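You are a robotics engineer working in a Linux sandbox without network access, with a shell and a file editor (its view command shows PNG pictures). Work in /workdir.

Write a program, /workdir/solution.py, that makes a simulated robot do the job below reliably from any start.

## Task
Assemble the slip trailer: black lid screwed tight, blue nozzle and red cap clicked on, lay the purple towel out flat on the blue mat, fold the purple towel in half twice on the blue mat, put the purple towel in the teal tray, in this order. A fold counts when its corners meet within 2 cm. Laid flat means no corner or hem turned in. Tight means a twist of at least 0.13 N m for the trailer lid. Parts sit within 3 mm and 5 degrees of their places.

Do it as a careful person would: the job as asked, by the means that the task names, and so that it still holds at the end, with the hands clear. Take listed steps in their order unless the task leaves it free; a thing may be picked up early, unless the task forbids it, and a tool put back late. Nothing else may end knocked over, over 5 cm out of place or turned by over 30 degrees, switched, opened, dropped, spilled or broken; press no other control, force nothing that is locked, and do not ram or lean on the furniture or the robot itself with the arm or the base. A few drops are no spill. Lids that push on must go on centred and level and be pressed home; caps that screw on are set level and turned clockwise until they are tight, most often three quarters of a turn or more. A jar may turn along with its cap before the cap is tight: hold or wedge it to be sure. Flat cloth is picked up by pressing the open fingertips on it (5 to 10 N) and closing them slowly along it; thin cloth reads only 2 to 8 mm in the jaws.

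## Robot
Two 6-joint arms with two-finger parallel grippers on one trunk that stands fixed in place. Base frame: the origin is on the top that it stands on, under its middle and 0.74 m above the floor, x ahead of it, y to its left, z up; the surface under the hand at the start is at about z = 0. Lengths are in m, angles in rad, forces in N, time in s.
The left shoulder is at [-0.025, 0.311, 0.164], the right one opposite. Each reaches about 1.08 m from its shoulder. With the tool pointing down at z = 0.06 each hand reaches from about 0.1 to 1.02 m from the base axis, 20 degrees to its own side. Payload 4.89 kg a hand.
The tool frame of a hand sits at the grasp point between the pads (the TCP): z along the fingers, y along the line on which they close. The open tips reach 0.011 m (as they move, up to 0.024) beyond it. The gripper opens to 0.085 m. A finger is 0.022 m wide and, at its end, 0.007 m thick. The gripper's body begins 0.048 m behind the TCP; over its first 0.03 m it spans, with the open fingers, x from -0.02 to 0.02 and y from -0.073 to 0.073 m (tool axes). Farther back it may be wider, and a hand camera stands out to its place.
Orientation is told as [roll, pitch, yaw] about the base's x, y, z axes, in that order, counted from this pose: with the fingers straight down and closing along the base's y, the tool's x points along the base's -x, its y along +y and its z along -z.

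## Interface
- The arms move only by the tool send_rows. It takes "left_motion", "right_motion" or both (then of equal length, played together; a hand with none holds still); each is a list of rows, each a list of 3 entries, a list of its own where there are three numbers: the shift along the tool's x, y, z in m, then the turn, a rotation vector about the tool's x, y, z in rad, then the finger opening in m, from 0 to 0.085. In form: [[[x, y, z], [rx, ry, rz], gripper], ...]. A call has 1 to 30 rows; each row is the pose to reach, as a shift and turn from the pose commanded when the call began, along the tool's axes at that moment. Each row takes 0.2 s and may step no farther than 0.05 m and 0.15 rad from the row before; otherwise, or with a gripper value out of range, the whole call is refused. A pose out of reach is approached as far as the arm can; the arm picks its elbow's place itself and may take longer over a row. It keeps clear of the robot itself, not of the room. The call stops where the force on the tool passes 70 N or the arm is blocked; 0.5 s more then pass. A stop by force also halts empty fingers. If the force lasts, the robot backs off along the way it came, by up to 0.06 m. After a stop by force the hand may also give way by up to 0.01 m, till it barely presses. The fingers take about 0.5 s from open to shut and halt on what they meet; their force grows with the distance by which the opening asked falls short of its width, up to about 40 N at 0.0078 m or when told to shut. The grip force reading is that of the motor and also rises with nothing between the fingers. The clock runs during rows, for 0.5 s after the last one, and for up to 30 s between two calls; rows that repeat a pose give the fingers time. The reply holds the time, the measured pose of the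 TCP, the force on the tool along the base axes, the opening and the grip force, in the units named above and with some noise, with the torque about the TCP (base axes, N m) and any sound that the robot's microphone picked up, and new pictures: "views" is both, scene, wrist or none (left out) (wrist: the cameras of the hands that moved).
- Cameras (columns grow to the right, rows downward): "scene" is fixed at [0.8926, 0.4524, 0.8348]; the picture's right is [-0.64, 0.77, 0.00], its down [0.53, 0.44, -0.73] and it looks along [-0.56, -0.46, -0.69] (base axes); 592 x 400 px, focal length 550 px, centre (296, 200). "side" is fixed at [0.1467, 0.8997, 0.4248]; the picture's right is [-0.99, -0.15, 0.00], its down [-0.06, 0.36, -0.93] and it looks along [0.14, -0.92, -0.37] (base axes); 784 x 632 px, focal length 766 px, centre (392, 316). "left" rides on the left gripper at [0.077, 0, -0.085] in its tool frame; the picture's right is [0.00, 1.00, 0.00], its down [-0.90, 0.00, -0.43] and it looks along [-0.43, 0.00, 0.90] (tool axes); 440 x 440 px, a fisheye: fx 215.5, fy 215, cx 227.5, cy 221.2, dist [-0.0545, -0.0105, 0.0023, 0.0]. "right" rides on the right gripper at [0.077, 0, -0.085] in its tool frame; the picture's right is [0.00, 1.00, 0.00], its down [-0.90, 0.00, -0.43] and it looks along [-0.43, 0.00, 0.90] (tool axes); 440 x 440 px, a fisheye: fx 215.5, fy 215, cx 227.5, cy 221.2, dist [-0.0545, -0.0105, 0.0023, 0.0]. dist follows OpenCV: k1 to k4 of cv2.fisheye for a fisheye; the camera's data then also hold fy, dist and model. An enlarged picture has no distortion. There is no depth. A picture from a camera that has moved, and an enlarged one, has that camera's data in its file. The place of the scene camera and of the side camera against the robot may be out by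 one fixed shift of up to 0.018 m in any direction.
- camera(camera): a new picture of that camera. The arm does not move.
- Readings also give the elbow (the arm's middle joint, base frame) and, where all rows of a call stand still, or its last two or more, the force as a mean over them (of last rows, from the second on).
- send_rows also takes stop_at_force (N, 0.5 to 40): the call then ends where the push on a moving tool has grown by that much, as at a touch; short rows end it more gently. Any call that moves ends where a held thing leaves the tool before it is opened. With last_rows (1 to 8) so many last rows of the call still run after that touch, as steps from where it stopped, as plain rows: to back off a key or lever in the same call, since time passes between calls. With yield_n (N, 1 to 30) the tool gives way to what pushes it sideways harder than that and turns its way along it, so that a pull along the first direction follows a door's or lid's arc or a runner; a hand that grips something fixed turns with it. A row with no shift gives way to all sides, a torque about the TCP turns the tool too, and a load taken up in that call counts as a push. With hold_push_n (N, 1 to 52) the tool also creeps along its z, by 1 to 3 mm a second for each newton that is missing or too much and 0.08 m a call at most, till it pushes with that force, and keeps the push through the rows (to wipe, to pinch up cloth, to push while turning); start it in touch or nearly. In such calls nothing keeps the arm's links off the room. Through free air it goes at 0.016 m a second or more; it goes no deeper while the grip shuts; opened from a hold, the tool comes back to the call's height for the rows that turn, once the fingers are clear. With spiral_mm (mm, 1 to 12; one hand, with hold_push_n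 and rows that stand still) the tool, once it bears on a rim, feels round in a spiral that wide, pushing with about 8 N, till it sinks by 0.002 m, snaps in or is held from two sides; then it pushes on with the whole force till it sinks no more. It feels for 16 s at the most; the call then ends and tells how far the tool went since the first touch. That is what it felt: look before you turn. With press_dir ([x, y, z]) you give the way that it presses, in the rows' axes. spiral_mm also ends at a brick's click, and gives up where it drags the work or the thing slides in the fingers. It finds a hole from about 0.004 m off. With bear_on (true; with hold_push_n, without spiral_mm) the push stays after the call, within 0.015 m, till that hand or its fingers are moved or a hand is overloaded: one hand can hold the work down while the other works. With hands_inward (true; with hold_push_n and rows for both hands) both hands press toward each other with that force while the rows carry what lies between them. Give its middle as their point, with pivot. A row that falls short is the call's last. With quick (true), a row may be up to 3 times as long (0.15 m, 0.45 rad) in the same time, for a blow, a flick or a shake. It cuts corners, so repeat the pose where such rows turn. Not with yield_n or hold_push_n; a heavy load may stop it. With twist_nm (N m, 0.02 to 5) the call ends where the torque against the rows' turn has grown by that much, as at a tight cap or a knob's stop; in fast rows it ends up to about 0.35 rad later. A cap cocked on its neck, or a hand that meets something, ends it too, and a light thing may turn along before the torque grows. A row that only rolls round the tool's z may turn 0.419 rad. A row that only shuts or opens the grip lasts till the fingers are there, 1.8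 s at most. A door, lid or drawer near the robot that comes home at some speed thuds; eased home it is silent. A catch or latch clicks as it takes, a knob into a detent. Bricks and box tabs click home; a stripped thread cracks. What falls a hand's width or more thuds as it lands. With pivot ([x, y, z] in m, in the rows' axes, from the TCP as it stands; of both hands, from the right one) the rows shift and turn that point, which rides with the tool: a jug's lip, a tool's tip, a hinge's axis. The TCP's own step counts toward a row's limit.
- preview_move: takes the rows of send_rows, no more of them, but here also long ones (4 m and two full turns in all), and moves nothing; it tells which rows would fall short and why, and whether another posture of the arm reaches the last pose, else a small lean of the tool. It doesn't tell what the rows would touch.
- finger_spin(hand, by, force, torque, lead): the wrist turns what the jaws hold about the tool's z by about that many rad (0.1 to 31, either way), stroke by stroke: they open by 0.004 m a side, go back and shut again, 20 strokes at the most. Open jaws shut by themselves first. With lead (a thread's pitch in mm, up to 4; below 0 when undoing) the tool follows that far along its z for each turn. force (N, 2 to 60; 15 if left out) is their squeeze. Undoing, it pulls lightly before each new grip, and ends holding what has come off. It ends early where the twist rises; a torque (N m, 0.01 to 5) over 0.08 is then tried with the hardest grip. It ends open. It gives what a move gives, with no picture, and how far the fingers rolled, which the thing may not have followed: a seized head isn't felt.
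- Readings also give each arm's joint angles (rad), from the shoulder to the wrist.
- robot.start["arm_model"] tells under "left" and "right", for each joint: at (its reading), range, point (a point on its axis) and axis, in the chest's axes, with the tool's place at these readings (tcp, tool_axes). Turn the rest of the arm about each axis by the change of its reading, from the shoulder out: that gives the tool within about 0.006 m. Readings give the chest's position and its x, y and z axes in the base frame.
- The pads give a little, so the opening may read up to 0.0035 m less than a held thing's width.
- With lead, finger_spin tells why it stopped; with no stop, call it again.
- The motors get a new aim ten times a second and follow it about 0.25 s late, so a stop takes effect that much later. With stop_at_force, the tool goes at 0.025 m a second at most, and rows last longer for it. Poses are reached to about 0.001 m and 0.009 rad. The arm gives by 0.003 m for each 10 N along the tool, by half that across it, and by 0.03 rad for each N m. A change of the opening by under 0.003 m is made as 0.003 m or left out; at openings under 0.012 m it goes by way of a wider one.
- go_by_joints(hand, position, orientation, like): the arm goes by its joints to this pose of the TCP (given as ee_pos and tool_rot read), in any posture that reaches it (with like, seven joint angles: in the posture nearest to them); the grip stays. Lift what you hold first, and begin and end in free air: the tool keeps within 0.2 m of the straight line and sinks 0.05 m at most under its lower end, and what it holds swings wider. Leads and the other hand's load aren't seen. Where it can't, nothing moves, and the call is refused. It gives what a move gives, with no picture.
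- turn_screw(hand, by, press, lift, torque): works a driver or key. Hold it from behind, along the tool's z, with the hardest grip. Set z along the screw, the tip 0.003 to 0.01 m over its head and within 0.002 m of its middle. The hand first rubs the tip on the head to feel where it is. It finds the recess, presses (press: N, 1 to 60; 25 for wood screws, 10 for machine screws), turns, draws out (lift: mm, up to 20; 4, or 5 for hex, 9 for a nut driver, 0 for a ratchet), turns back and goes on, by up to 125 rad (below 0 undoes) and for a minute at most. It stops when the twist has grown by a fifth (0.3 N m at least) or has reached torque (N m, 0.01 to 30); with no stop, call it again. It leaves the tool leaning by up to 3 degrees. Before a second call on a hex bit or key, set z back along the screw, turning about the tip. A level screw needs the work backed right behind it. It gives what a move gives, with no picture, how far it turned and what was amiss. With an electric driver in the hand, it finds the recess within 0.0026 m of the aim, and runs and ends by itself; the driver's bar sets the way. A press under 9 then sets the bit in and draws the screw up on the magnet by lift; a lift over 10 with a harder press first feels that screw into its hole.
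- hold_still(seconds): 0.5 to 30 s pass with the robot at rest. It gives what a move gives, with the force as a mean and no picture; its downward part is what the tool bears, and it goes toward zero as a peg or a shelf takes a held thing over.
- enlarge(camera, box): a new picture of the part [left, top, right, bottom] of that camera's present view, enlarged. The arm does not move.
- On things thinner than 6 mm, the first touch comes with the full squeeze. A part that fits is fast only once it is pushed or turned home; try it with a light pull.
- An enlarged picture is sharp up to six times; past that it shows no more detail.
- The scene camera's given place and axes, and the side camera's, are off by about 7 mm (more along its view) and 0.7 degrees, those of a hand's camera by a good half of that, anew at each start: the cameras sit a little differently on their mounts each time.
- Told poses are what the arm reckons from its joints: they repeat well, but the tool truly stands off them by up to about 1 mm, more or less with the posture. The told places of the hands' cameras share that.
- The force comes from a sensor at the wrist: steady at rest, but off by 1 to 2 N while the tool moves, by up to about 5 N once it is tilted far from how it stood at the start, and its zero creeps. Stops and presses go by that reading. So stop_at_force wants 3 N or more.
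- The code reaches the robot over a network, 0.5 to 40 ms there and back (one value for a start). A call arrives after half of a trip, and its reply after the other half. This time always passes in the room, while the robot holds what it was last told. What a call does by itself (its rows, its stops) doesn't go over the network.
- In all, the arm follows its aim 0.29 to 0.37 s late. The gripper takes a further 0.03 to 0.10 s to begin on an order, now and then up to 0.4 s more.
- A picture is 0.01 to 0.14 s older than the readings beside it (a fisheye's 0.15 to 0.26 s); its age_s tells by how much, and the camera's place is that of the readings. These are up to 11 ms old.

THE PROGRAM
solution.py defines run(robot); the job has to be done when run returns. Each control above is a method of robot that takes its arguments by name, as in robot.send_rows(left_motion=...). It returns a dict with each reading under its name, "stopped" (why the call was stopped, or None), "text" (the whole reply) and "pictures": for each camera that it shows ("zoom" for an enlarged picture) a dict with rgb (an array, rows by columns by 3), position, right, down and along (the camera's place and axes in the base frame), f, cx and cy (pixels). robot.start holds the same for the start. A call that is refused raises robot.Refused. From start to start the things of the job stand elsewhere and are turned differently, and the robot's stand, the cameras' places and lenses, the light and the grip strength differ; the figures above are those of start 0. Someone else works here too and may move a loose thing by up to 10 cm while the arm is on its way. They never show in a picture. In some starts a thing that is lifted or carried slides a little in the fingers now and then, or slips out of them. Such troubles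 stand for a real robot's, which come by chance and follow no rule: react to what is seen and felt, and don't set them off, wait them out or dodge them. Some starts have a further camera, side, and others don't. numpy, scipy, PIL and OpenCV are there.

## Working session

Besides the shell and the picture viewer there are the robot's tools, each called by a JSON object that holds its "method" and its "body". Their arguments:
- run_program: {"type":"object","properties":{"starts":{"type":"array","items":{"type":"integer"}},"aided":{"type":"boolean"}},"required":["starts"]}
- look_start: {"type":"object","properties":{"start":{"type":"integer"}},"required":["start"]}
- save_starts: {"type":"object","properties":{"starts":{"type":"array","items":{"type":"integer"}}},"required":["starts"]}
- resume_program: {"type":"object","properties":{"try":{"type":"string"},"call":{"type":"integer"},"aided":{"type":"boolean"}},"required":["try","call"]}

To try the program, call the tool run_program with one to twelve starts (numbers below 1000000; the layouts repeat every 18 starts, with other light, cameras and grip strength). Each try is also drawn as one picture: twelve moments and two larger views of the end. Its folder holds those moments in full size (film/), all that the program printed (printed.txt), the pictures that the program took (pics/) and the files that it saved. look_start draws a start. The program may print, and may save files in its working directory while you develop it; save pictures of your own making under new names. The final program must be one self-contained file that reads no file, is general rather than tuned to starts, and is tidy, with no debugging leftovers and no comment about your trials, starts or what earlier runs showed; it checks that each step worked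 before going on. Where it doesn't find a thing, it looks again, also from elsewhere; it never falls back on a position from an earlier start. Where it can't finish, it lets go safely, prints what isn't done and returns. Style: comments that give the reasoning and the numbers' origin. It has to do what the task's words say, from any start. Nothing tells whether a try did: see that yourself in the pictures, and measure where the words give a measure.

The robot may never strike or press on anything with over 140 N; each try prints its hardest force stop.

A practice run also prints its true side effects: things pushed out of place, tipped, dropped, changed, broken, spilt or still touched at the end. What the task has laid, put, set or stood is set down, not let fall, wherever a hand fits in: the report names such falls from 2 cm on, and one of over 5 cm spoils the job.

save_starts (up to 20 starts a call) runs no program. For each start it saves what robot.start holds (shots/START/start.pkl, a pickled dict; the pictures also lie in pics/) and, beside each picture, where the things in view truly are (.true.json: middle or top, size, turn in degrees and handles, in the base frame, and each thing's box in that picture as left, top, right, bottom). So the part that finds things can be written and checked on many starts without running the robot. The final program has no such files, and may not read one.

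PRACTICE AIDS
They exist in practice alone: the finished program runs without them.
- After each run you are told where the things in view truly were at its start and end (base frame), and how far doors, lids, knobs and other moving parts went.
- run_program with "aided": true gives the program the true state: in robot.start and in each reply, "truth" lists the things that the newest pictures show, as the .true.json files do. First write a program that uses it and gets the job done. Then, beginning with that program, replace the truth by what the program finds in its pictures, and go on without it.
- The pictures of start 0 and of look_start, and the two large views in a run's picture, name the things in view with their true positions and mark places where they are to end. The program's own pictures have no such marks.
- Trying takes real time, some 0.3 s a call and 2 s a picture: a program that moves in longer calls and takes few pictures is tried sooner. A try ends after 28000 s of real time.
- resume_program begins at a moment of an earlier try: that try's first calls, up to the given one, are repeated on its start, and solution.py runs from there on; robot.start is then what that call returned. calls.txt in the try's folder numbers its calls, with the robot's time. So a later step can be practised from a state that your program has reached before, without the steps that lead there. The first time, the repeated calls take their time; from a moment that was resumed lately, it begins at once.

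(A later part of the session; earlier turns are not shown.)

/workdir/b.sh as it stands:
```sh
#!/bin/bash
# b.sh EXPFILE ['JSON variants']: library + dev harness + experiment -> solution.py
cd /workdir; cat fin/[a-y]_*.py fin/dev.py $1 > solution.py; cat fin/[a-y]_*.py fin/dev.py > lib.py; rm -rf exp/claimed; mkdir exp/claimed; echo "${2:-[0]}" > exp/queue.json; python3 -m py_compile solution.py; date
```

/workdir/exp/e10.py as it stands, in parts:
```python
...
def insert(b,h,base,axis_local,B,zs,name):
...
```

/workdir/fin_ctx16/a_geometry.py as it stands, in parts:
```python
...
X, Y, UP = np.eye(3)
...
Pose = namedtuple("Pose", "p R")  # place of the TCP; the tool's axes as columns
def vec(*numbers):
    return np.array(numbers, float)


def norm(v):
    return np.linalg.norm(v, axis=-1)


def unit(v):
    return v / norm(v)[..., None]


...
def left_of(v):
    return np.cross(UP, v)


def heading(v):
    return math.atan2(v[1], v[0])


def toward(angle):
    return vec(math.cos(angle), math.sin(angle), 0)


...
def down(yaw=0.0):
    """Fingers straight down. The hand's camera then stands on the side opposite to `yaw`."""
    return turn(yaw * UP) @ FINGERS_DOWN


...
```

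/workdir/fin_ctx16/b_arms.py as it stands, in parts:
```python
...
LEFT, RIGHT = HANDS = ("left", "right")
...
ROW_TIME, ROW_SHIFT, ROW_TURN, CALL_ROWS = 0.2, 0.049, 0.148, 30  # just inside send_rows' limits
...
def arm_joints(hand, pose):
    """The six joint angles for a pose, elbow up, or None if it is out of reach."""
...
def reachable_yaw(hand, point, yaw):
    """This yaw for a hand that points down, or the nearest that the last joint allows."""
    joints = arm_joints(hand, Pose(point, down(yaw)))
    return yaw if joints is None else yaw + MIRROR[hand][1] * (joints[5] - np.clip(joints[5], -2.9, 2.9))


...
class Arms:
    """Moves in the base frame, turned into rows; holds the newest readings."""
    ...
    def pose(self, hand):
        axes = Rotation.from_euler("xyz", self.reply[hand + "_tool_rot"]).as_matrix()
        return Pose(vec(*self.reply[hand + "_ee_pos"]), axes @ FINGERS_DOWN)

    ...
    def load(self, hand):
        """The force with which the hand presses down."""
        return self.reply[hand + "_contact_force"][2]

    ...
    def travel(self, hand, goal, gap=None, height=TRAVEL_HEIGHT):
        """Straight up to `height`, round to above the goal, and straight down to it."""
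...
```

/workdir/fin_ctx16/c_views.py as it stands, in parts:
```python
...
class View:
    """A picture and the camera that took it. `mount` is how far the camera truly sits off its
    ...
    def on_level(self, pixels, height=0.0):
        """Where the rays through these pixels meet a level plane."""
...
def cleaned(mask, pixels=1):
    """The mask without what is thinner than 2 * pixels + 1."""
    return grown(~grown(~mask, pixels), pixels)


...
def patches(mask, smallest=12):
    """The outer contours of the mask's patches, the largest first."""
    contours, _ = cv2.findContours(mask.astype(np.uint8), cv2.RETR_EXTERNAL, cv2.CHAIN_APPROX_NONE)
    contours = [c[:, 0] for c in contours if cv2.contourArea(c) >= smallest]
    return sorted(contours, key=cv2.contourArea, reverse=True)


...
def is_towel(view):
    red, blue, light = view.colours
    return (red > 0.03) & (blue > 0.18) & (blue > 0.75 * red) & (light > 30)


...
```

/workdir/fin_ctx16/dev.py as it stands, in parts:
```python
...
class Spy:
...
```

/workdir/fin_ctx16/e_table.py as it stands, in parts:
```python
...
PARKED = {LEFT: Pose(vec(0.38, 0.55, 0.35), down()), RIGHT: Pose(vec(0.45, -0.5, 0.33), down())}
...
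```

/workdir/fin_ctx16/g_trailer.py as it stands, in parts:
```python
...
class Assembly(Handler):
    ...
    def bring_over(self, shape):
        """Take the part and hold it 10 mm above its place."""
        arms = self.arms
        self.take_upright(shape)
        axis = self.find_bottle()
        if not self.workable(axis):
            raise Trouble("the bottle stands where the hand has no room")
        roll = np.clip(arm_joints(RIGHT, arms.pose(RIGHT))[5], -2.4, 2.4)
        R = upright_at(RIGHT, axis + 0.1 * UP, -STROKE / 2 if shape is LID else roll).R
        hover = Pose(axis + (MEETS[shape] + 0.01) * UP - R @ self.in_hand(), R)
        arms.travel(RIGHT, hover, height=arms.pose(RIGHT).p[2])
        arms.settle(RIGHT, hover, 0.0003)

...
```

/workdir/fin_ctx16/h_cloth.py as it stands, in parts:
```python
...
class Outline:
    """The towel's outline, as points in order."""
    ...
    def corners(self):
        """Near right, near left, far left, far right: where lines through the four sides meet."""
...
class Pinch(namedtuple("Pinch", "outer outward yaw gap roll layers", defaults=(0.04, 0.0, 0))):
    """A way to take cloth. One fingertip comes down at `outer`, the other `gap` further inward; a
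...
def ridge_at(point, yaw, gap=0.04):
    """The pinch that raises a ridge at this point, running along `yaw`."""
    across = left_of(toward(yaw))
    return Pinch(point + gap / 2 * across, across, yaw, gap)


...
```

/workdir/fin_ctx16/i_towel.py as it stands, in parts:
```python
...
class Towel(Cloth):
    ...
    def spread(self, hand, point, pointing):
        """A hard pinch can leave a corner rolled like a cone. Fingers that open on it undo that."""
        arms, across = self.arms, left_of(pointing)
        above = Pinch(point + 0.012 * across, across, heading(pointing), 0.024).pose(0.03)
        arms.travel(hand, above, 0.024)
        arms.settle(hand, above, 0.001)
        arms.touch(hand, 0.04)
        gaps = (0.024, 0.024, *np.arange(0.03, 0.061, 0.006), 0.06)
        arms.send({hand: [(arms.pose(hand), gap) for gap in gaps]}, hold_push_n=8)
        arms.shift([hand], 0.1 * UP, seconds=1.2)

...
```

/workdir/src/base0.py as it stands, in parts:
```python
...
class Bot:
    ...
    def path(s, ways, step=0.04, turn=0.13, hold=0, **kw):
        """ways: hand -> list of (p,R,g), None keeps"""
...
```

```bash
cd /workdir; cat fin/b_arms.py; for s in 306; do awk '{printf "%s:%s:%s ",$1,int($2),substr($4,1,1)}' runs/095_start$s/calls.txt | cut -c1-4300 | sed 's/[0-9]*:[0-9]*:s //g'; done
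```

```text
# ---------------------------------------------------------------------------------------------
# The arms
# ---------------------------------------------------------------------------------------------

LEFT, RIGHT = HANDS = ("left", "right")
OPEN = 0.085
ROW_TIME, ROW_SHIFT, ROW_TURN, CALL_ROWS = 0.2, 0.049, 0.148, 30  # just inside send_rows' limits
TRAVEL_HEIGHT = 0.2  # of the TCP: the fingertips clear the assembled trailer by 0.04 m

# Link lengths, read off robot.start["arm_model"]. The left arm is the right one's mirror image.
SHOULDER = vec(0.06, -0.42, 0.164)
UPPER_ARM, FOREARM, WRIST_SIDE, WRIST_LINK, HAND_LENGTH = 0.425, 0.392, 0.134, 0.1, 0.2423
MIRROR = {RIGHT: vec(1, 1, 1), LEFT: vec(1, -1, 1)}
ROLL_RANGE = 3.0  # the last joint ends at 3.05 rad either way


def fingertip(gap):
    """How far the tips reach beyond the TCP: the fingers swing on links 0.0575 m long."""
    return math.sqrt(0.0575**2 - (gap / 2 - 0.0055) ** 2) - 0.033


def arm_joints(hand, pose):
    """The six joint angles for a pose, elbow up, or None if it is out of reach."""
    x, z = pose.R[:, 0] * MIRROR[hand], pose.R[:, 2] * MIRROR[hand]
    wrist = pose.p * MIRROR[hand] - HAND_LENGTH * z - SHOULDER
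    radius = norm(flat(wrist))
    if radius <= WRIST_SIDE:
        return None
    base = heading(wrist) - math.asin(WRIST_SIDE / radius)
    ahead, side = toward(base), left_of(toward(base))
    link = unit(np.cross(z, side))
    end = wrist - WRIST_LINK * link
    out, up = end @ ahead, end[2]
    bend = (out**2 + up**2 - UPPER_ARM**2 - FOREARM**2) / (2 * UPPER_ARM * FOREARM)
    if abs(bend) > 1:
        return None
    elbow = math.acos(bend)
    lift = math.atan2(out, up) - math.atan2(FOREARM * math.sin(elbow), UPPER_ARM + FOREARM * bend)
    return vec(base, lift, elbow, math.atan2(link[2], link @ ahead), math.acos(z @ side),
               math.atan2(-x @ np.cross(z, link), -x @ link))


def arm_shape(hand, joints):
    """The tool's pose for these joint angles, and the middles of the three wrist joints."""
    base, lift, elbow, pitch, swing, roll = joints
    ahead, side = toward(base), left_of(toward(base))
    end = SHOULDER + sum(length * (math.sin(angle) * ahead + math.cos(angle) * UP)
                         for length, angle in ((UPPER_ARM, lift), (FOREARM, lift + elbow)))
    link = math.cos(pitch) * ahead + math.sin(pitch) * UP
    z = math.sin(swing) * np.cross(side, link) + math.cos(swing) * side
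    x = -math.cos(roll) * link - math.sin(roll) * np.cross(z, link)
    wrists = end + np.cumsum([0 * side, WRIST_SIDE * side, WRIST_LINK * link], axis=0)
    x, z, wrists = x * MIRROR[hand], z * MIRROR[hand], wrists * MIRROR[hand]
    return Pose(wrists[2] + HAND_LENGTH * z, np.column_stack([x, np.cross(z, x), z])), wrists


def upright_at(hand, point, roll):
    """The pose at this point with the fingers down and the last joint at `roll`."""
    joints = arm_joints(hand, Pose(point, down()))
    return Pose(point, down(0.0 if joints is None else MIRROR[hand][1] * (joints[5] - roll)))


def reachable_yaw(hand, point, yaw):
    """This yaw for a hand that points down, or the nearest that the last joint allows."""
    joints = arm_joints(hand, Pose(point, down(yaw)))
    return yaw if joints is None else yaw + MIRROR[hand][1] * (joints[5] - np.clip(joints[5], -2.9, 2.9))


def between(first, second):
    """The straight way from one pose to another, as a function of s from 0 to 1."""
    spin = turn_between(first.R, second.R)
    return lambda s: Pose(first.p + s * (second.p - first.p), first.R @ turn(s * spin))


def round_the_base(hand, first, second):
    """A way that keeps its distance from the arm's base and the wrist joints within range."""
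    joints = [arm_joints(hand, pose) for pose in (first, second)]
    if joints[0] is None or joints[1] is None:
        return between(first, second)
    base = flat(SHOULDER * MIRROR[hand])
    polar = [vec(heading(p - base), norm(flat(p - base)), p[2]) for p in (first.p, second.p)]

    def way(s):
        angle, radius, height = polar[0] + s * (polar[1] - polar[0])
        pose, _ = arm_shape(hand, joints[0] + s * (joints[1] - joints[0]))
        return Pose(base + radius * toward(angle) + height * UP, pose.R)

    return way


def raised(pose, by):
    return Pose(pose.p + by * UP, pose.R)


def backed(pose, by):
    return Pose(pose.p - by * pose.R[:, 2], pose.R)


def at_least(pose, height):
    return raised(pose, max(0.0, height - pose.p[2]))


class Arms:
    """Moves in the base frame, turned into rows; holds the newest readings."""

    def __init__(self, robot):
        self.robot = robot
        self.reply = robot.start
        self.snaps = 0  # how many the microphone has picked up
        self.opening = {hand: 0.0 if self.squeeze(hand) > 10 else min(OPEN, self.gap(hand))
                        for hand in HANDS}

    def pose(self, hand):
        axes = Rotation.from_euler("xyz", self.reply[hand + "_tool_rot"]).as_matrix()
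        return Pose(vec(*self.reply[hand + "_ee_pos"]), axes @ FINGERS_DOWN)

    def gap(self, hand):
        return self.reply[hand + "_finger_gap"]

    def squeeze(self, hand):
        return self.reply[hand + "_finger_force"]

    def load(self, hand):
        """The force with which the hand presses down."""
        return self.reply[hand + "_contact_force"][2]

    def note(self, reply):
        self.reply = reply
        self.snaps += bool(re.search("heard:.*(snap|click)", reply["text"]))
        return reply["stopped"]

    def wait(self, seconds=0.5):
        self.note(self.robot.hold_still(seconds=seconds))

    def rows(self, hand, track):
        now = self.pose(hand)
        turns = np.array([turn_between(now.R, pose.R) for pose, _ in track])
        for before, spin in zip(turns, turns[1:]):
            if norm(spin - before) > math.pi:  # past half a turn: keep going the same way round
                spin *= 1 - 2 * math.pi / norm(spin)
        # The wrist sticks up to 0.009 rad off its aim. Correcting that only shifts the tool.
        turns *= norm(turns).max() > 0.013
        return [[(now.R.T @ (pose.p - now.p)).tolist(), spin.tolist(), float(gap)]
                for (pose, gap), spin in zip(track, turns)]

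    def send(self, tracks, **options):
        """One call. `tracks` holds a (pose, opening) for each row of each hand."""
        motions = {hand + "_motion": self.rows(hand, track) for hand, track in tracks.items()}
        self.opening.update({hand: track[-1][1] for hand, track in tracks.items()})
        return self.note(self.robot.send_rows(**motions, **options))

    def roll(self, hand, angle, step=0.4, **options):
        """Turn about the tool's own axis: clockwise, seen from above, with the fingers down."""
        count = math.ceil(abs(angle) / step)
        rows = [[[0, 0, 0], [0, 0, angle * (k + 1) / count], float(self.opening[hand])]
                for k in range(count)]
        return self.note(self.robot.send_rows(**{hand + "_motion": rows}, **options))

    def follow(self, ways, gap=None, seconds=0.0, eased=True):
        """Play the hands' ways together through free air, in as few rows as the limits allow."""
        count = max(1, round(seconds / ROW_TIME))
        while True:
            times = np.linspace(0, 1, count + 1)
            times = (1 - np.cos(math.pi * times)) / 2 if eased else times
            poses = {hand: [way(s) for s in times] for hand, way in ways.items()}
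            worst = max(max(norm(b.p - a.p) / ROW_SHIFT, norm(turn_between(a.R, b.R)) / ROW_TURN)
                        for track in poses.values() for a, b in zip(track, track[1:]))
            if worst <= 0.97:
                break
            count = max(count + 1, math.ceil(count * worst))
        for rows in np.array_split(np.arange(1, count + 1), math.ceil(count / CALL_ROWS)):
            tracks = {hand: [(poses[hand][k], self.opening[hand] if gap is None else gap)
                             for k in rows] for hand in ways}
            stopped = self.send(tracks)
            # A pose out of reach stops nothing, so the place reached is checked as well.
            short = max(norm(self.pose(hand).p - tracks[hand][-1][0].p) for hand in ways)
            if stopped or short > 0.02:
                raise Trouble(f"a move ended early ({stopped or 'out of reach'})")

    def move(self, goals, gap=None, seconds=0.0):
        self.follow({hand: between(self.pose(hand), goal) for hand, goal in goals.items()},
                    gap, seconds)

    def shift(self, hands, offset, gap=None, seconds=0.0):
        self.move({hand: Pose(self.pose(hand).p + offset, self.pose(hand).R) for hand in hands},
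                  gap, seconds)

    def settle(self, hand, goal, tolerance=0.0005):
        """Long moves end a millimetre or two off; short ones take that out."""
        for _ in range(3):
            if norm(self.pose(hand).p - goal.p) < tolerance:
                return
            self.move({hand: goal}, seconds=0.4)

    def travel(self, hand, goal, gap=None, height=TRAVEL_HEIGHT):
        """Straight up to `height`, round to above the goal, and straight down to it."""
        start = self.pose(hand)
        if start.p[2] < height - 0.005:
            self.move({hand: at_least(start, height)})
        self.follow({hand: round_the_base(hand, self.pose(hand), at_least(goal, height))}, gap)
        if goal.p[2] < height:
            self.move({hand: goal})

    def grip(self, hands, *gaps):
        """Take the fingers through these openings, a row each, where the hands stand."""
        self.send({hand: [(self.pose(hand), gap) for gap in gaps] for hand in hands})

    def touch(self, hand, depth, force=3.0, step=0.004):
        """Sink by `depth` at the most; tell whether the hand met something on the way."""
        start = self.pose(hand)
        count = min(CALL_ROWS, math.ceil(depth / step))
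        track = [(raised(start, -depth * (k + 1) / count), self.opening[hand])
                 for k in range(count)]
        return bool(self.send({hand: track}, stop_at_force=force))

    def reaches(self, hand, goal, height=TRAVEL_HEIGHT, deeper=0.0):
        """Whether the robot finds travel()'s way, and a bit deeper, clear of its own body."""
        way = round_the_base(hand, at_least(self.pose(hand), height), at_least(goal, height))
        poses = [*map(way, np.linspace(0, 1, 9)), raised(goal, -deeper)]
        track = [(pose, self.opening[hand]) for pose in poses]
        try:
            reply = self.robot.preview_move(**{hand + "_motion": self.rows(hand, track)})
        except self.robot.Refused:
            return False
        return "fall short" not in reply["text"]


3:4:h 4:4:c 6:9:h 7:9:c 9:12:h 10:12:c 13:21:h 14:21:c 18:34:h 19:34:c 20:34:e 22:40:h 23:40:c 24:40:e 26:46:h 27:46:c 28:46:e 29:46:p 31:51:h 32:51:c 33:52:p 35:55:h 36:55:c 37:55:e 38:55:p 45:65:p 48:69:h 49:69:e 50:69:p 52:71:h 53:71:e 75:137:p 87:165:p 89:169:h 90:169:c 91:169:e 92:170:p 100:181:p 107:195:p 110:201:h 111:201:c 112:201:e 113:201:p 121:211:p 124:216:h 125:216:e 135:231:h 136:231:e 137:232:p 139:235:h 140:235:c 141:235:e 142:235:p 148:246:p 155:261:p 158:267:h 159:267:c 160:267:e 161:267:e 162:267:p 169:276:p 172:281:h 173:281:e 183:297:h 184:297:e 188:306:h 189:306:c 202:349:h 203:349:c 217:375:h 218:375:c 232:408:h 233:408:c 234:409:h 235:409:e 236:410:h 237:410:e 238:411:h 239:411:e 240:412:h 241:412:e 263:462:h 264:462:c 267:468:h 268:468:e 269:469:h 270:469:e 290:512:h 291:512:c 295:520:h 296:520:e 299:526:h 300:526:c 309:551:h 310:551:c 319:570:h 320:570:c 323:577:h 324:577:e 327:583:h 332:592:h 333:592:c 336:599:h 337:599:c 353:647:h 354:647:c 365:677:h 366:677:c 385:732:h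 386:732:c 400:758:h 401:758:c 415:790:h 416:790:c 417:791:h 418:791:e 419:792:h 420:792:e 421:793:h 422:793:e 423:794:h 424:794:e 446:844:h 447:844:c 448:8
```

View /workdir/runs/095_start306/film.png

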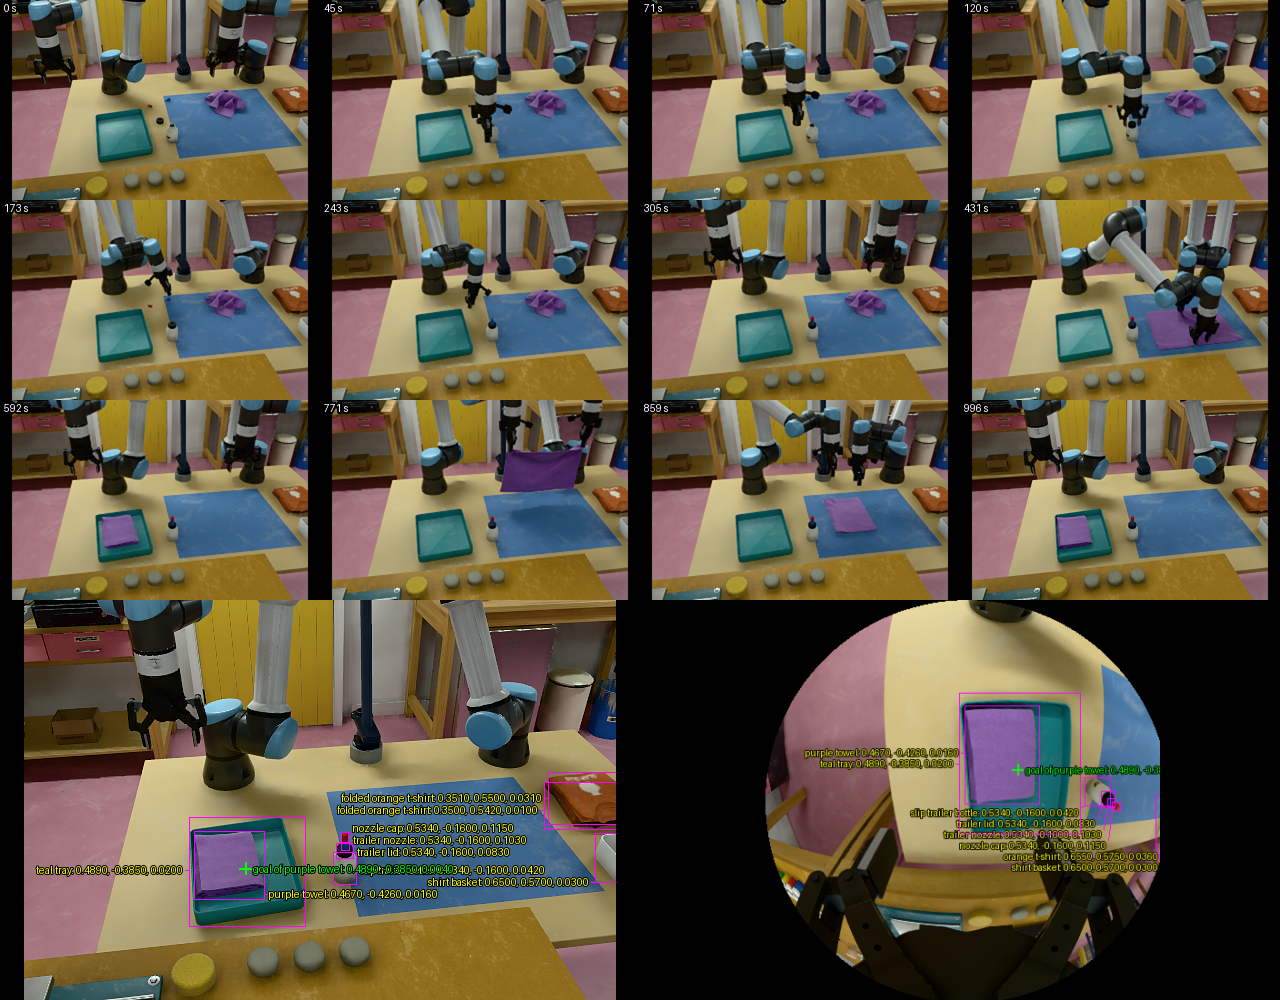

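```bash
cd /workdir; cat > v/t.py <<'E'
import json,glob,numpy as np,math
rows=[]
for run in ('086','087','088','089','090','091','092','093'):
    for f in sorted(glob.glob('runs/%s_*/res.txt'%run)):
        for l in open(f):
            R=json.loads(l)
            if R['cycle']==0 and 'tray' in R and 'C' in R['tray'] and 'f2' in R:
                o=[]
                for tag,yaw in (('f2',0),('t0',R['yaw']),('tray',R['yaw'])):
                    T=R.get('trays',[R['tray']])[0] if tag=='t0' else R[tag]
                    C=np.array(T['C'])[:,:2]*1e3; a=np.array([math.cos(yaw),math.sin(yaw)]); s=np.array([-a[1],a[0]])
                    d=C-C[3]; D=np.linalg.norm(C[:,None]-C[None],axis=-1).max()
                    o+=[*(d[[2,1,0]]@s),D]
                C=np.array(R['f1']['C'])*1e3
                o+=[C[2,1]-C[3,1],C[1,1]-C[0,1]]+[1e3*x for x in R['f1']['o']['sides']]
                rows.append(o)
A=np.array(rows); A=A[A[:,11]<30]; np.set_printoptions(precision=1,suppress=True,linewidth=200)
print('f2 B C D spread | t0 B C D spread | tray B C D spread | f1 far near | sides')
print(len(A)); print(A.mean(0)); print(A.std(0))
for r in A[np.argsort(-A[:,11])[:14]]: print(r)
print(np.round(np.corrcoef(A.T)[8],2).tolist())
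E
python3 v/t.py
```

```text
f2 B C D spread | t0 B C D spread | tray B C D spread | f1 far near | sides
57
[ -0.1  -1.7  -0.6  17.4  -3.   -1.2   2.   18.8  -3.1  -1.4   1.9  18.2  -0.7  -3.2 191.8 282.2 194.9 275.3]
[3.7 5.4 3.7 1.5 3.8 4.3 3.4 2.3 3.8 4.1 3.3 3.1 3.7 5.3 3.  1.8 3.5 1.8]
[  3.    8.    7.   20.4  -1.4   7.8   9.4  27.9  -1.4   7.8   9.4  27.9   2.    0.  193.7 283.7 202.4 277.2]
[ -7.   -7.   -2.   20.2 -12.7 -10.   -4.5  23.6 -12.7 -10.   -4.5  23.6  -8.   -8.  193.7 280.6 191.  278.6]
[  8.   10.    5.   19.2   2.1   5.3   5.5  23.1   2.1   5.3   5.5  23.1   6.    8.  194.9 283.4 200.9 274.1]
[ -2.   -8.   -5.   18.8 -10.2  -9.7  -3.9  22.8 -10.2  -9.7  -3.9  22.8  -3.  -10.  191.5 281.5 193.3 274.9]
[ -3.  -10.   -1.   18.9  -9.3 -11.8  -4.   22.4  -9.3 -11.8  -4.   22.4  -5.  -12.  197.3 278.7 191.8 274.8]
[  0.   -8.    0.   19.7  -9.3 -10.1  -2.2  21.2  -9.3 -10.1  -2.2  21.2  -1.  -11.  191.3 280.5 191.3 274.6]
[  1.   -6.   -5.   16.   -9.9  -8.4  -4.   21.2  -9.9  -8.4  -4.   21.2   0.   -6.  191.6 280.1 193.3 275.7]
[  0.    0.    0.   19.   -8.3  -1.2   0.2  20.8  -8.3  -1.2   0.2  20.8  -1.   -2.  190.5 281.9 192.4 274. ]
[ -2.   -4.   -1.   18.2  -3.9  -3.5   6.1  20.6  -3.9  -3.5   6.1  20.6  -2.   -6.  192.1 282.5 191.7 275.3]
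[  0.   -5.    0.   18.7  -0.2  -0.4   4.3  20.4  -0.2  -0.4   4.3  20.4  -1.   -8.  190.3 282.  193.5 276.5]
[ -2.   -1.    1.   18.2  -5.6   0.4   4.5  20.1  -5.6   0.4   4.5  20.1  -2.    1.  192.3 282.4 190.6 272.3]
[  6.   13.    4.   17.   -5.8   2.2  -1.1  20.1  -5.8   2.2  -1.1  20.1   6.    9.  196.  284.4 201.  276.6]
[  6.    5.   -6.   19.4   0.8  -0.1  -2.9  20.    0.8  -0.1  -2.9  20.    6.    8.  197.6 282.  201.7 271.7]
[ -2.   -5.   -1.   17.7   0.5  -1.2   3.7  19.9   0.5  -1.2   3.7  19.9  -3.   -4.  190.2 283.6 194.8 274.1]
[0.49, 0.43, 0.14, -0.13, 1.0, 0.72, 0.57, -0.37, 1.0, 0.72, 0.58, -0.3, 0.5, 0.45, 0.25, 0.24, 0.48, -0.19]
```

```bash
cd /workdir; python3 - <<'E'
import cv2,numpy as np,glob
def calls(r): return [(int(l.split()[0]),float(l.split()[1]),l.split()[3]) for l in open('/workdir/runs/%s/calls.txt'%r)]
def pics(r):
    fs=[f for f in sorted(glob.glob('/workdir/runs/%s/pics/*.png'%r)) if '/000_' not in f]
    return dict(zip([c[0] for c in calls(r) if c[2] in('camera','enlarge')],fs))
rows=[]
for s in (302,304,308):
    r='095_start%d'%s; C=calls(r); P=pics(r)
    for a,b in zip(C,C[1:]):
        if a[2]=='hold_still' and b[2] not in('camera','enlarge'):
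            n=a[0]; before=[k for k in P if k<n][-2:]; after=[k for k in P if k>n][:4]
            print(s,a,before,after,' '.join('%d:%.0f%s'%(c[0],c[1],c[2][0]) for c in C[n-14:n+8]) if a[1]<400 else '')
            if a[1]<400: rows.append(np.hstack([cv2.resize(cv2.imread(P[k]),(240,240)) for k in before+after]))
cv2.imwrite('/workdir/v/m.png',np.vstack(rows))
E
```

```text
302 (323, 508.3, 'hold_still') [317, 319] [330, 343, 356, 371] 
302 (466, 808.1, 'hold_still') [454, 464] [476, 488, 508, 521] 
302 (695, 1370.2, 'hold_still') [671, 689] [702, 714, 733, 746] 
302 (858, 1759.4, 'hold_still') [855, 857] [864, 877, 889, 908] 
302 (1047, 2225.7, 'hold_still') [1044, 1046] [1053, 1065, 1078, 1094] 
302 (1138, 2392.7, 'hold_still') [1135, 1137] [1144, 1156, 1169, 1184] 
302 (1366, 2893.1, 'hold_still') [1363, 1365] [1372, 1384, 1404, 1424] 
302 (1621, 3512.3, 'hold_still') [1601, 1615] [1628, 1641, 1654, 1675] 
304 (182, 289.9, 'hold_still') [168, 169] [189, 193, 194, 216] 169:263e 170:263p 171:269s 172:270s 173:272s 174:273s 175:274s 176:275s 177:282s 178:282p 179:283s 180:288s 181:289s 182:290h 183:291s 184:293s 185:294s 186:294p 187:299s 188:300h 189:300c 190:300p
308 (119, 187.8, 'hold_still') [106, 107] [125, 129, 130, 146] 106:173c 107:173e 108:174p 109:175s 110:176s 111:178s 112:179s 113:180s 114:181s 115:183s 116:184p 117:184s 118:187s 119:188h 120:190s 121:192s 122:192p 123:194s 124:195h 125:195c 126:195p 127:197s
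308 (140, 213.8, 'hold_still') [129, 130] [146, 150, 151, 170] 127:197s 128:198h 129:198c 130:198e 131:198p 132:203s 133:204s 134:206s 135:206s 136:209s 137:209p 138:210s 139:213s 140:214h 141:216s 142:217s 143:217p 144:220s 145:221h 146:221c 147:222p 148:223s
```

View /workdir/v/m.png

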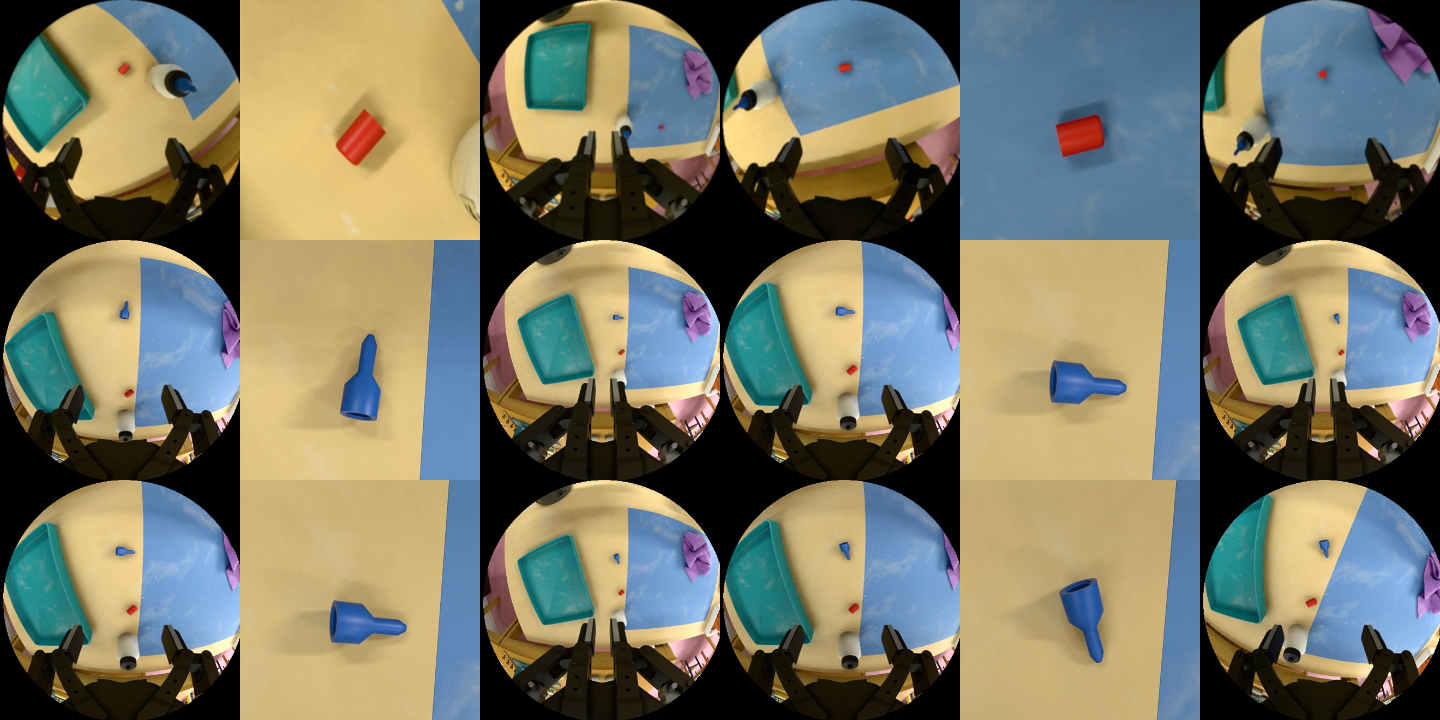

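```bash
cd /workdir; cat > v/u.py <<'E'
import cv2,numpy as np,glob,json
def calls(r): return [(int(l.split()[0]),float(l.split()[1]),l.split()[3]) for l in open('/workdir/runs/%s/calls.txt'%r)]
def pics(r):
    fs=[f for f in sorted(glob.glob('/workdir/runs/%s/pics/*.png'%r)) if '/000_' not in f]
    return dict(zip([c[0] for c in calls(r) if c[2] in('camera','enlarge')],fs))
E
python3 - <<'E'
import sys; sys.path.insert(0,'/workdir/v')
from u import *
r='095_start302'; C=calls(r); P=pics(r)
print(' '.join('%d:%.0f%s'%(c[0],c[1],c[2][0]) for c in C[275:332]))
ks=[k for k in P if 270<k<=330][-10:]+[447,454,464,855,1044,1135,1363]
ks=[k for k in ks if k in P]
wide=[k for k,f in P.items() if 'zoom' not in f]
ks=[k for k in P if 270<k<=330][-8:]+[k for k in wide if 420<k<=464][-4:]+[max(k for k in wide if k<n) for n in (858,1047,1138,1366)]
print(ks)
for k in ks[:8]: print(k,json.load(open(P[k][:-3]+'json'))['position'])
ims=[cv2.resize(cv2.imread(P[k]),(300,300)) for k in ks]
cv2.imwrite('/workdir/v/m.png',np.vstack([np.hstack(ims[i:i+4]) for i in range(0,16,4)]))
E
```

```text
276:433s 277:436s 278:437h 279:437c 280:439s 281:440s 282:442s 283:444s 284:446s 285:450s 286:452s 287:459s 288:460s 289:462s 290:463s 291:467s 292:469s 293:470h 294:470c 295:472h 296:472e 297:473h 298:473e 299:474h 300:474e 301:475h 302:475e 303:478s 304:479s 305:482s 306:484s 307:486s 308:487s 309:490s 310:491h 311:491c 312:492h 313:492e 314:493h 315:493e 316:494h 317:494e 318:495h 319:495e 320:500s 321:506s 322:507s 323:508h 324:510s 325:511s 326:512s 327:519s 328:523s 329:524h 330:524c 331:526s 332:528s
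[300, 302, 311, 313, 315, 317, 319, 330, 422, 464, 849, 1046, 1135, 1363]
300 [0.4297, 0.0803, 0.3791]
302 [0.3705, 0.0797, 0.3992]
311 [0.4013, -0.0056, 0.3348]
313 [0.4061, -0.0758, 0.2982]
315 [0.3826, 0.0345, 0.335]
317 [0.4007, -0.0053, 0.3342]
319 [0.3833, 0.0343, 0.3354]
330 [0.5148, 0.1651, 0.2986]Traceback (most recent call last):
  File "<stdin>", line 12, in <module>
    return _nx.concatenate(arrs, 0, dtype=dtype, casting=casting)
           ~~~~~~~~~~~~~~~^^^^^^^^^^^^^^^^^^^^^^^^^^^^^^^^^^^^^^^
ValueError: all the input array dimensions except for the concatenation axis must match exactly, but along dimension 1, the array at index 0 has size 1200 and the array at index 3 has size 600
```

View /workdir/v/m.png

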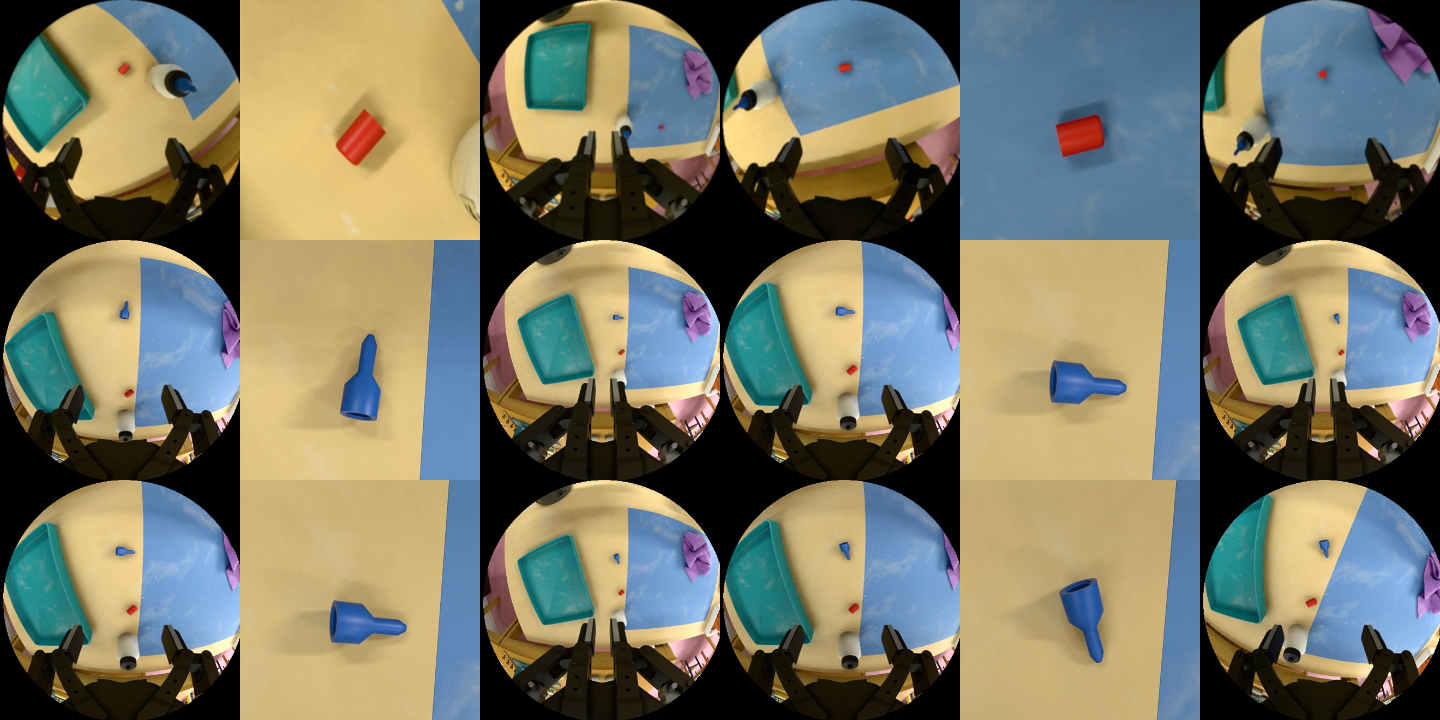

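```bash
cd /workdir; python3 - <<'E'
import sys; sys.path.insert(0,'/workdir/v')
from u import *
r='095_start302'; C=calls(r); P=pics(r)
wide=[k for k,f in P.items() if 'zoom' not in f]
ks=[294,311,330,422,464,849]+[max(k for k in wide if k<n) for n in (1047,1138,1366)]+[k for k in P if 1037<k<1047][-1:]+[k for k in P if 849<k<858][:2]
print(ks)
ims=[cv2.resize(cv2.imread(P[k]),(320,320)) for k in ks]
cv2.imwrite('/workdir/v/m.png',np.vstack([np.hstack(ims[i:i+4]) for i in range(0,12,4)]))
print(P[311]); print(open(P[311][:-3]+'json').read())
E
```

```text
[294, 311, 330, 422, 464, 849, 1046, 1135, 1363, 1046, 851, 853]
/workdir/runs/095_start302/pics/1229_right.png
{"position": [0.4013, -0.0056, 0.3348], "right": [1.0, -0.0012, 0.0027], "down": [-0.0021, -0.9026, 0.4305], "along": [0.0019, -0.4305, -0.9025], "f": 215.5, "cx": 227.5, "cy": 221.2, "fy": 215.0, "dist": [-0.0545, -0.0105, 0.0023, 0.0], "model": "fisheye", "age_s": 0.242}
```

View /workdir/v/m.png

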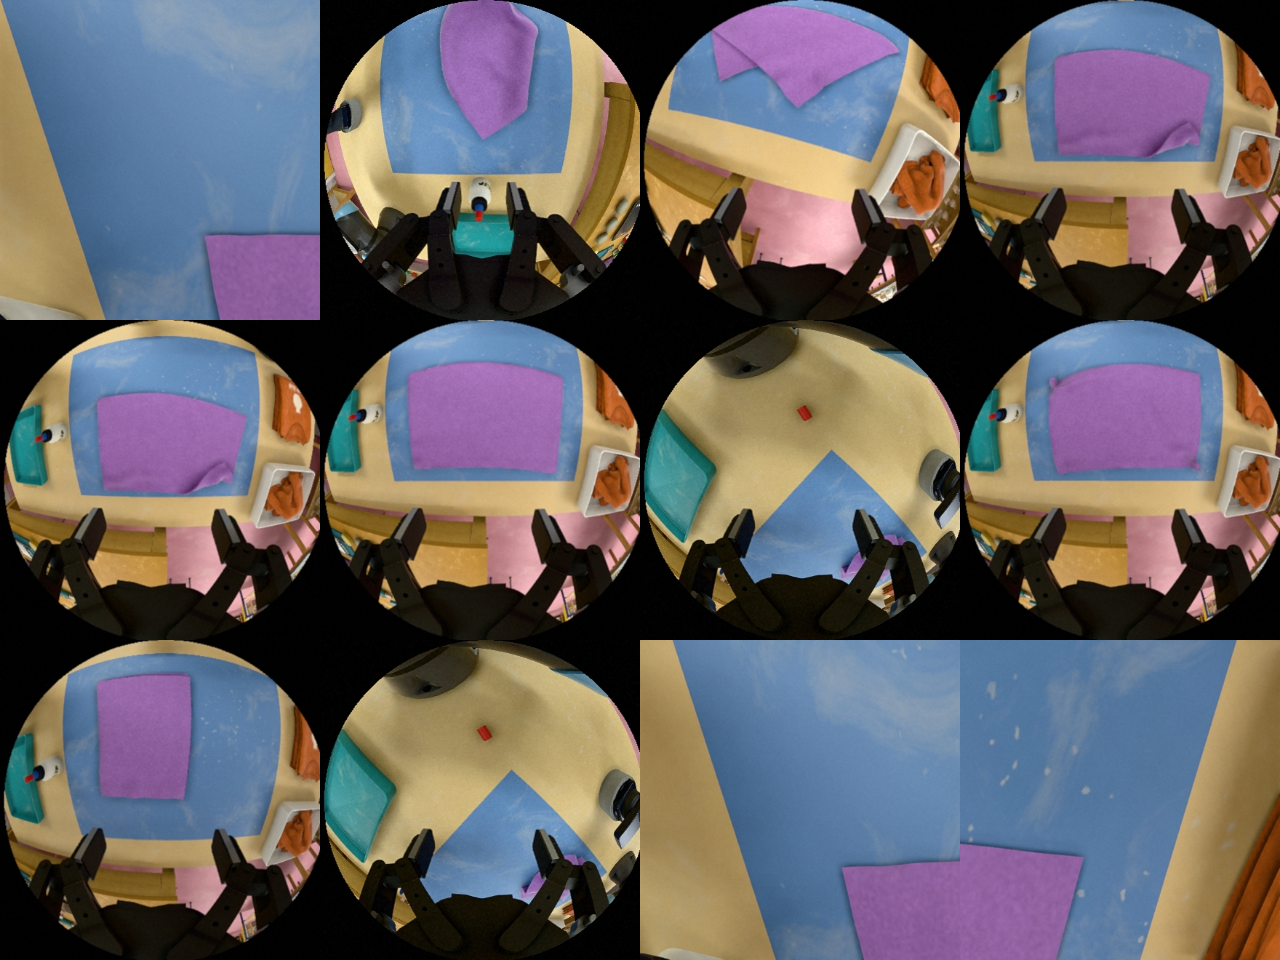

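```bash
cd /workdir; sed -i "s|fs=\[f for f in sorted(glob.glob('/workdir/runs/%s/pics/\*.png'%r)) if|fs=[f for f in sorted(glob.glob('/workdir/runs/%s/pics/*.png'%r),key=lambda f:int(f.split('/')[-1].split('_')[0])) if|" v/u.py; python3 - <<'E'
import sys; sys.path.insert(0,'/workdir/v')
from u import *
r='095_start302'; C=calls(r); P=pics(r)
wide=[k for k,f in P.items() if 'zoom' not in f]
ks=[294,311,330,422,454,849]+[max(k for k in wide if k<n) for n in (1047,1138,1366)]+[k for k in P if 849<k<858][1:4]
print(ks)
ims=[cv2.resize(cv2.imread(P[k]),(320,320)) for k in ks]
cv2.imwrite('/workdir/v/m.png',np.vstack([np.hstack(ims[i:i+4]) for i in range(0,12,4)]))
print(P[311]); print(open(P[311][:-3]+'json').read())
E
```

```text
[294, 311, 330, 422, 454, 849, 1038, 1129, 1357, 853, 855, 857]
/workdir/runs/095_start302/pics/354_left.png
{"position": [0.4298, 0.0786, 0.3782], "right": [-0.0021, 1.0, 0.0058], "down": [0.9022, -0.0005, 0.4312], "along": [0.4312, 0.0063, -0.9022], "f": 215.5, "cx": 227.5, "cy": 221.2, "fy": 215.0, "dist": [-0.0545, -0.0105, 0.0023, 0.0], "model": "fisheye", "age_s": 0.236}
```

View /workdir/v/m.png

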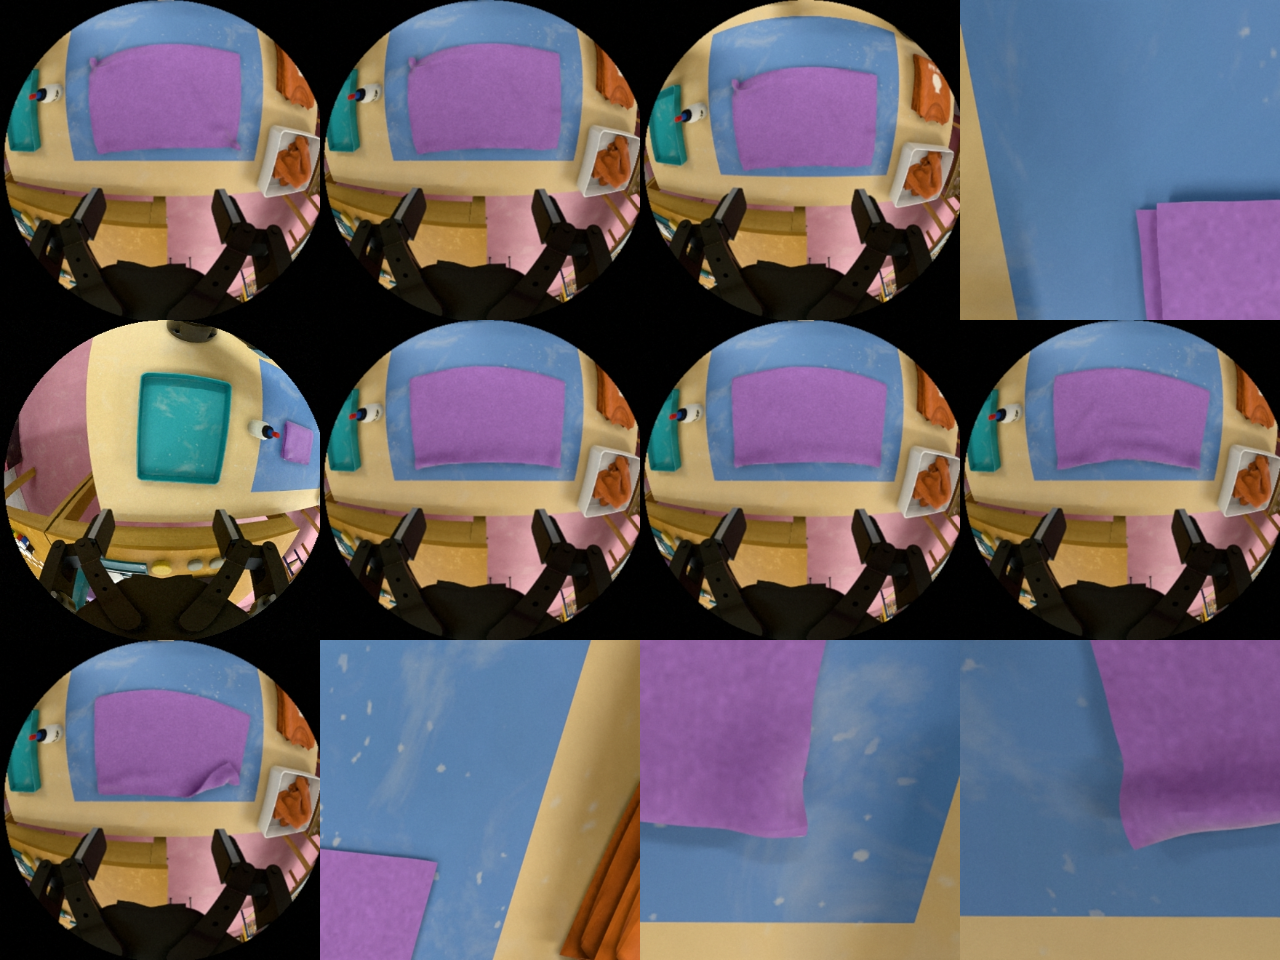

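```bash
cd /workdir; grep -n "ROW_SHIFT\|ROW_TURN" fin/*.py | cut -c1-150; python3 - <<'E'
import re
def sub(f,a,b):
    s=open(f).read(); assert s.count(a)==1,(f,a); open(f,'w').write(s.replace(a,b))
sub('fin/b_arms.py',"ROW_TIME, ROW_SHIFT, ROW_TURN, CALL_ROWS = 0.2, 0.049, 0.148, 30  # just inside send_rows' limits\n",
"ROW_TIME, CALL_ROWS = 0.2, 30\n# A row may step 0.05 m and 0.15 rad. A call's first row also makes up for what the arm stands off\n# its aim, which is up to 0.003 m and 0.012 rad.\nROW_SHIFT, ROW_TURN = 0.046, 0.137\n")
sub('fin/b_arms.py',"if worst <= 0.97:","if worst <= 1:")
sub('fin/i_towel.py',"""        arms, across = self.arms, left_of(pointing)
        above = Pinch(point + 0.012 * across, across, heading(pointing), 0.024).pose(0.03)
""","""        arms = self.arms
        above = ridge_at(point, reachable_yaw(hand, point, heading(pointing)), 0.024).pose(0.03)
""")
E
./b.sh exp/full.py '[{}]' >/dev/null 2>&1; cat > v/t.py <<'E'
from off import *
import json
d=json.load(open('/workdir/runs/095_start302/pics/354_left.json')); d['rgb']=cv2.imread('/workdir/runs/095_start302/pics/354_left.png')[...,::-1].copy()
for k in ('position','right','down','along'): d[k]=np.array(d[k])
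v=View(d,np.zeros(6))
o=Outline(v.on_level(next(iter(patches(cleaned(is_towel(v),1),300))),0.003)); c=o.corners[0]
tip,pointing=o.tip(o.points@unit(c-o.centre)); print(tip,heading(pointing))
for yaw in (heading(pointing),-2.36,-2.8,3.0):
    p=tip-0.022*toward(yaw); y2=reachable_yaw(RIGHT,p,yaw); print(yaw,arm_joints(RIGHT,Pose(p,down(yaw)))[5],y2,arm_joints(RIGHT,Pose(p+0.05*UP,down(y2))).round(2))
E
./py v/t.py
```

```text
fin/b_arms.py:7:ROW_TIME, ROW_SHIFT, ROW_TURN, CALL_ROWS = 0.2, 0.049, 0.148, 30  # just inside send_rows' limits
fin/b_arms.py:166:            worst = max(max(norm(b.p - a.p) / ROW_SHIFT, norm(turn_between(a.R, b.R)) / ROW_TURN)
[ 0.3153 -0.1167  0.    ] -2.4554987031448943
-2.4554987031448943 2.990564887829286 -2.364933815315608 [0.54 0.09 2.33 0.   1.57 2.9 ]
-2.36 2.9002655079806337 -2.359734492019366 [0.54 0.09 2.33 0.   1.57 2.9 ]
-2.8 -2.9672244819972264 -2.8672244819972263 [ 0.52  0.08  2.34  0.    1.57 -2.9 ]
3.0 -2.5088855674829302 3.0 [ 0.49  0.07  2.36  0.    1.57 -2.51]
```

```bash
cd /workdir; cat > exp/yawtest.py <<'E'
def run(robot):
    r=Spy(robot); arms=Arms(r)
    arms.travel(LEFT,PARKED[LEFT]); arms.travel(RIGHT,PARKED[RIGHT])
    for fix in (0,1):
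        for yaw in (-2.45,-2.53,-2.6,-2.68,-2.76):
            p=vec(0.3153,-0.1167,0)-0.022*toward(yaw)
            above=ridge_at(p,reachable_yaw(RIGHT,p,yaw) if fix else yaw,0.024).pose(0.05)
            try: arms.travel(RIGHT,above,0.024); res='ok'
            except Exception as e: res=str(e)
            print(fix,yaw,round(arm_joints(RIGHT,above)[5],2),res,round(norm(arms.pose(RIGHT).p-above.p),4))
            try: arms.travel(RIGHT,PARKED[RIGHT])
            except Exception as e: print('park',e)
E
./b.sh exp/yawtest.py '[{}]'
```

```text
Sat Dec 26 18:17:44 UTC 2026
```

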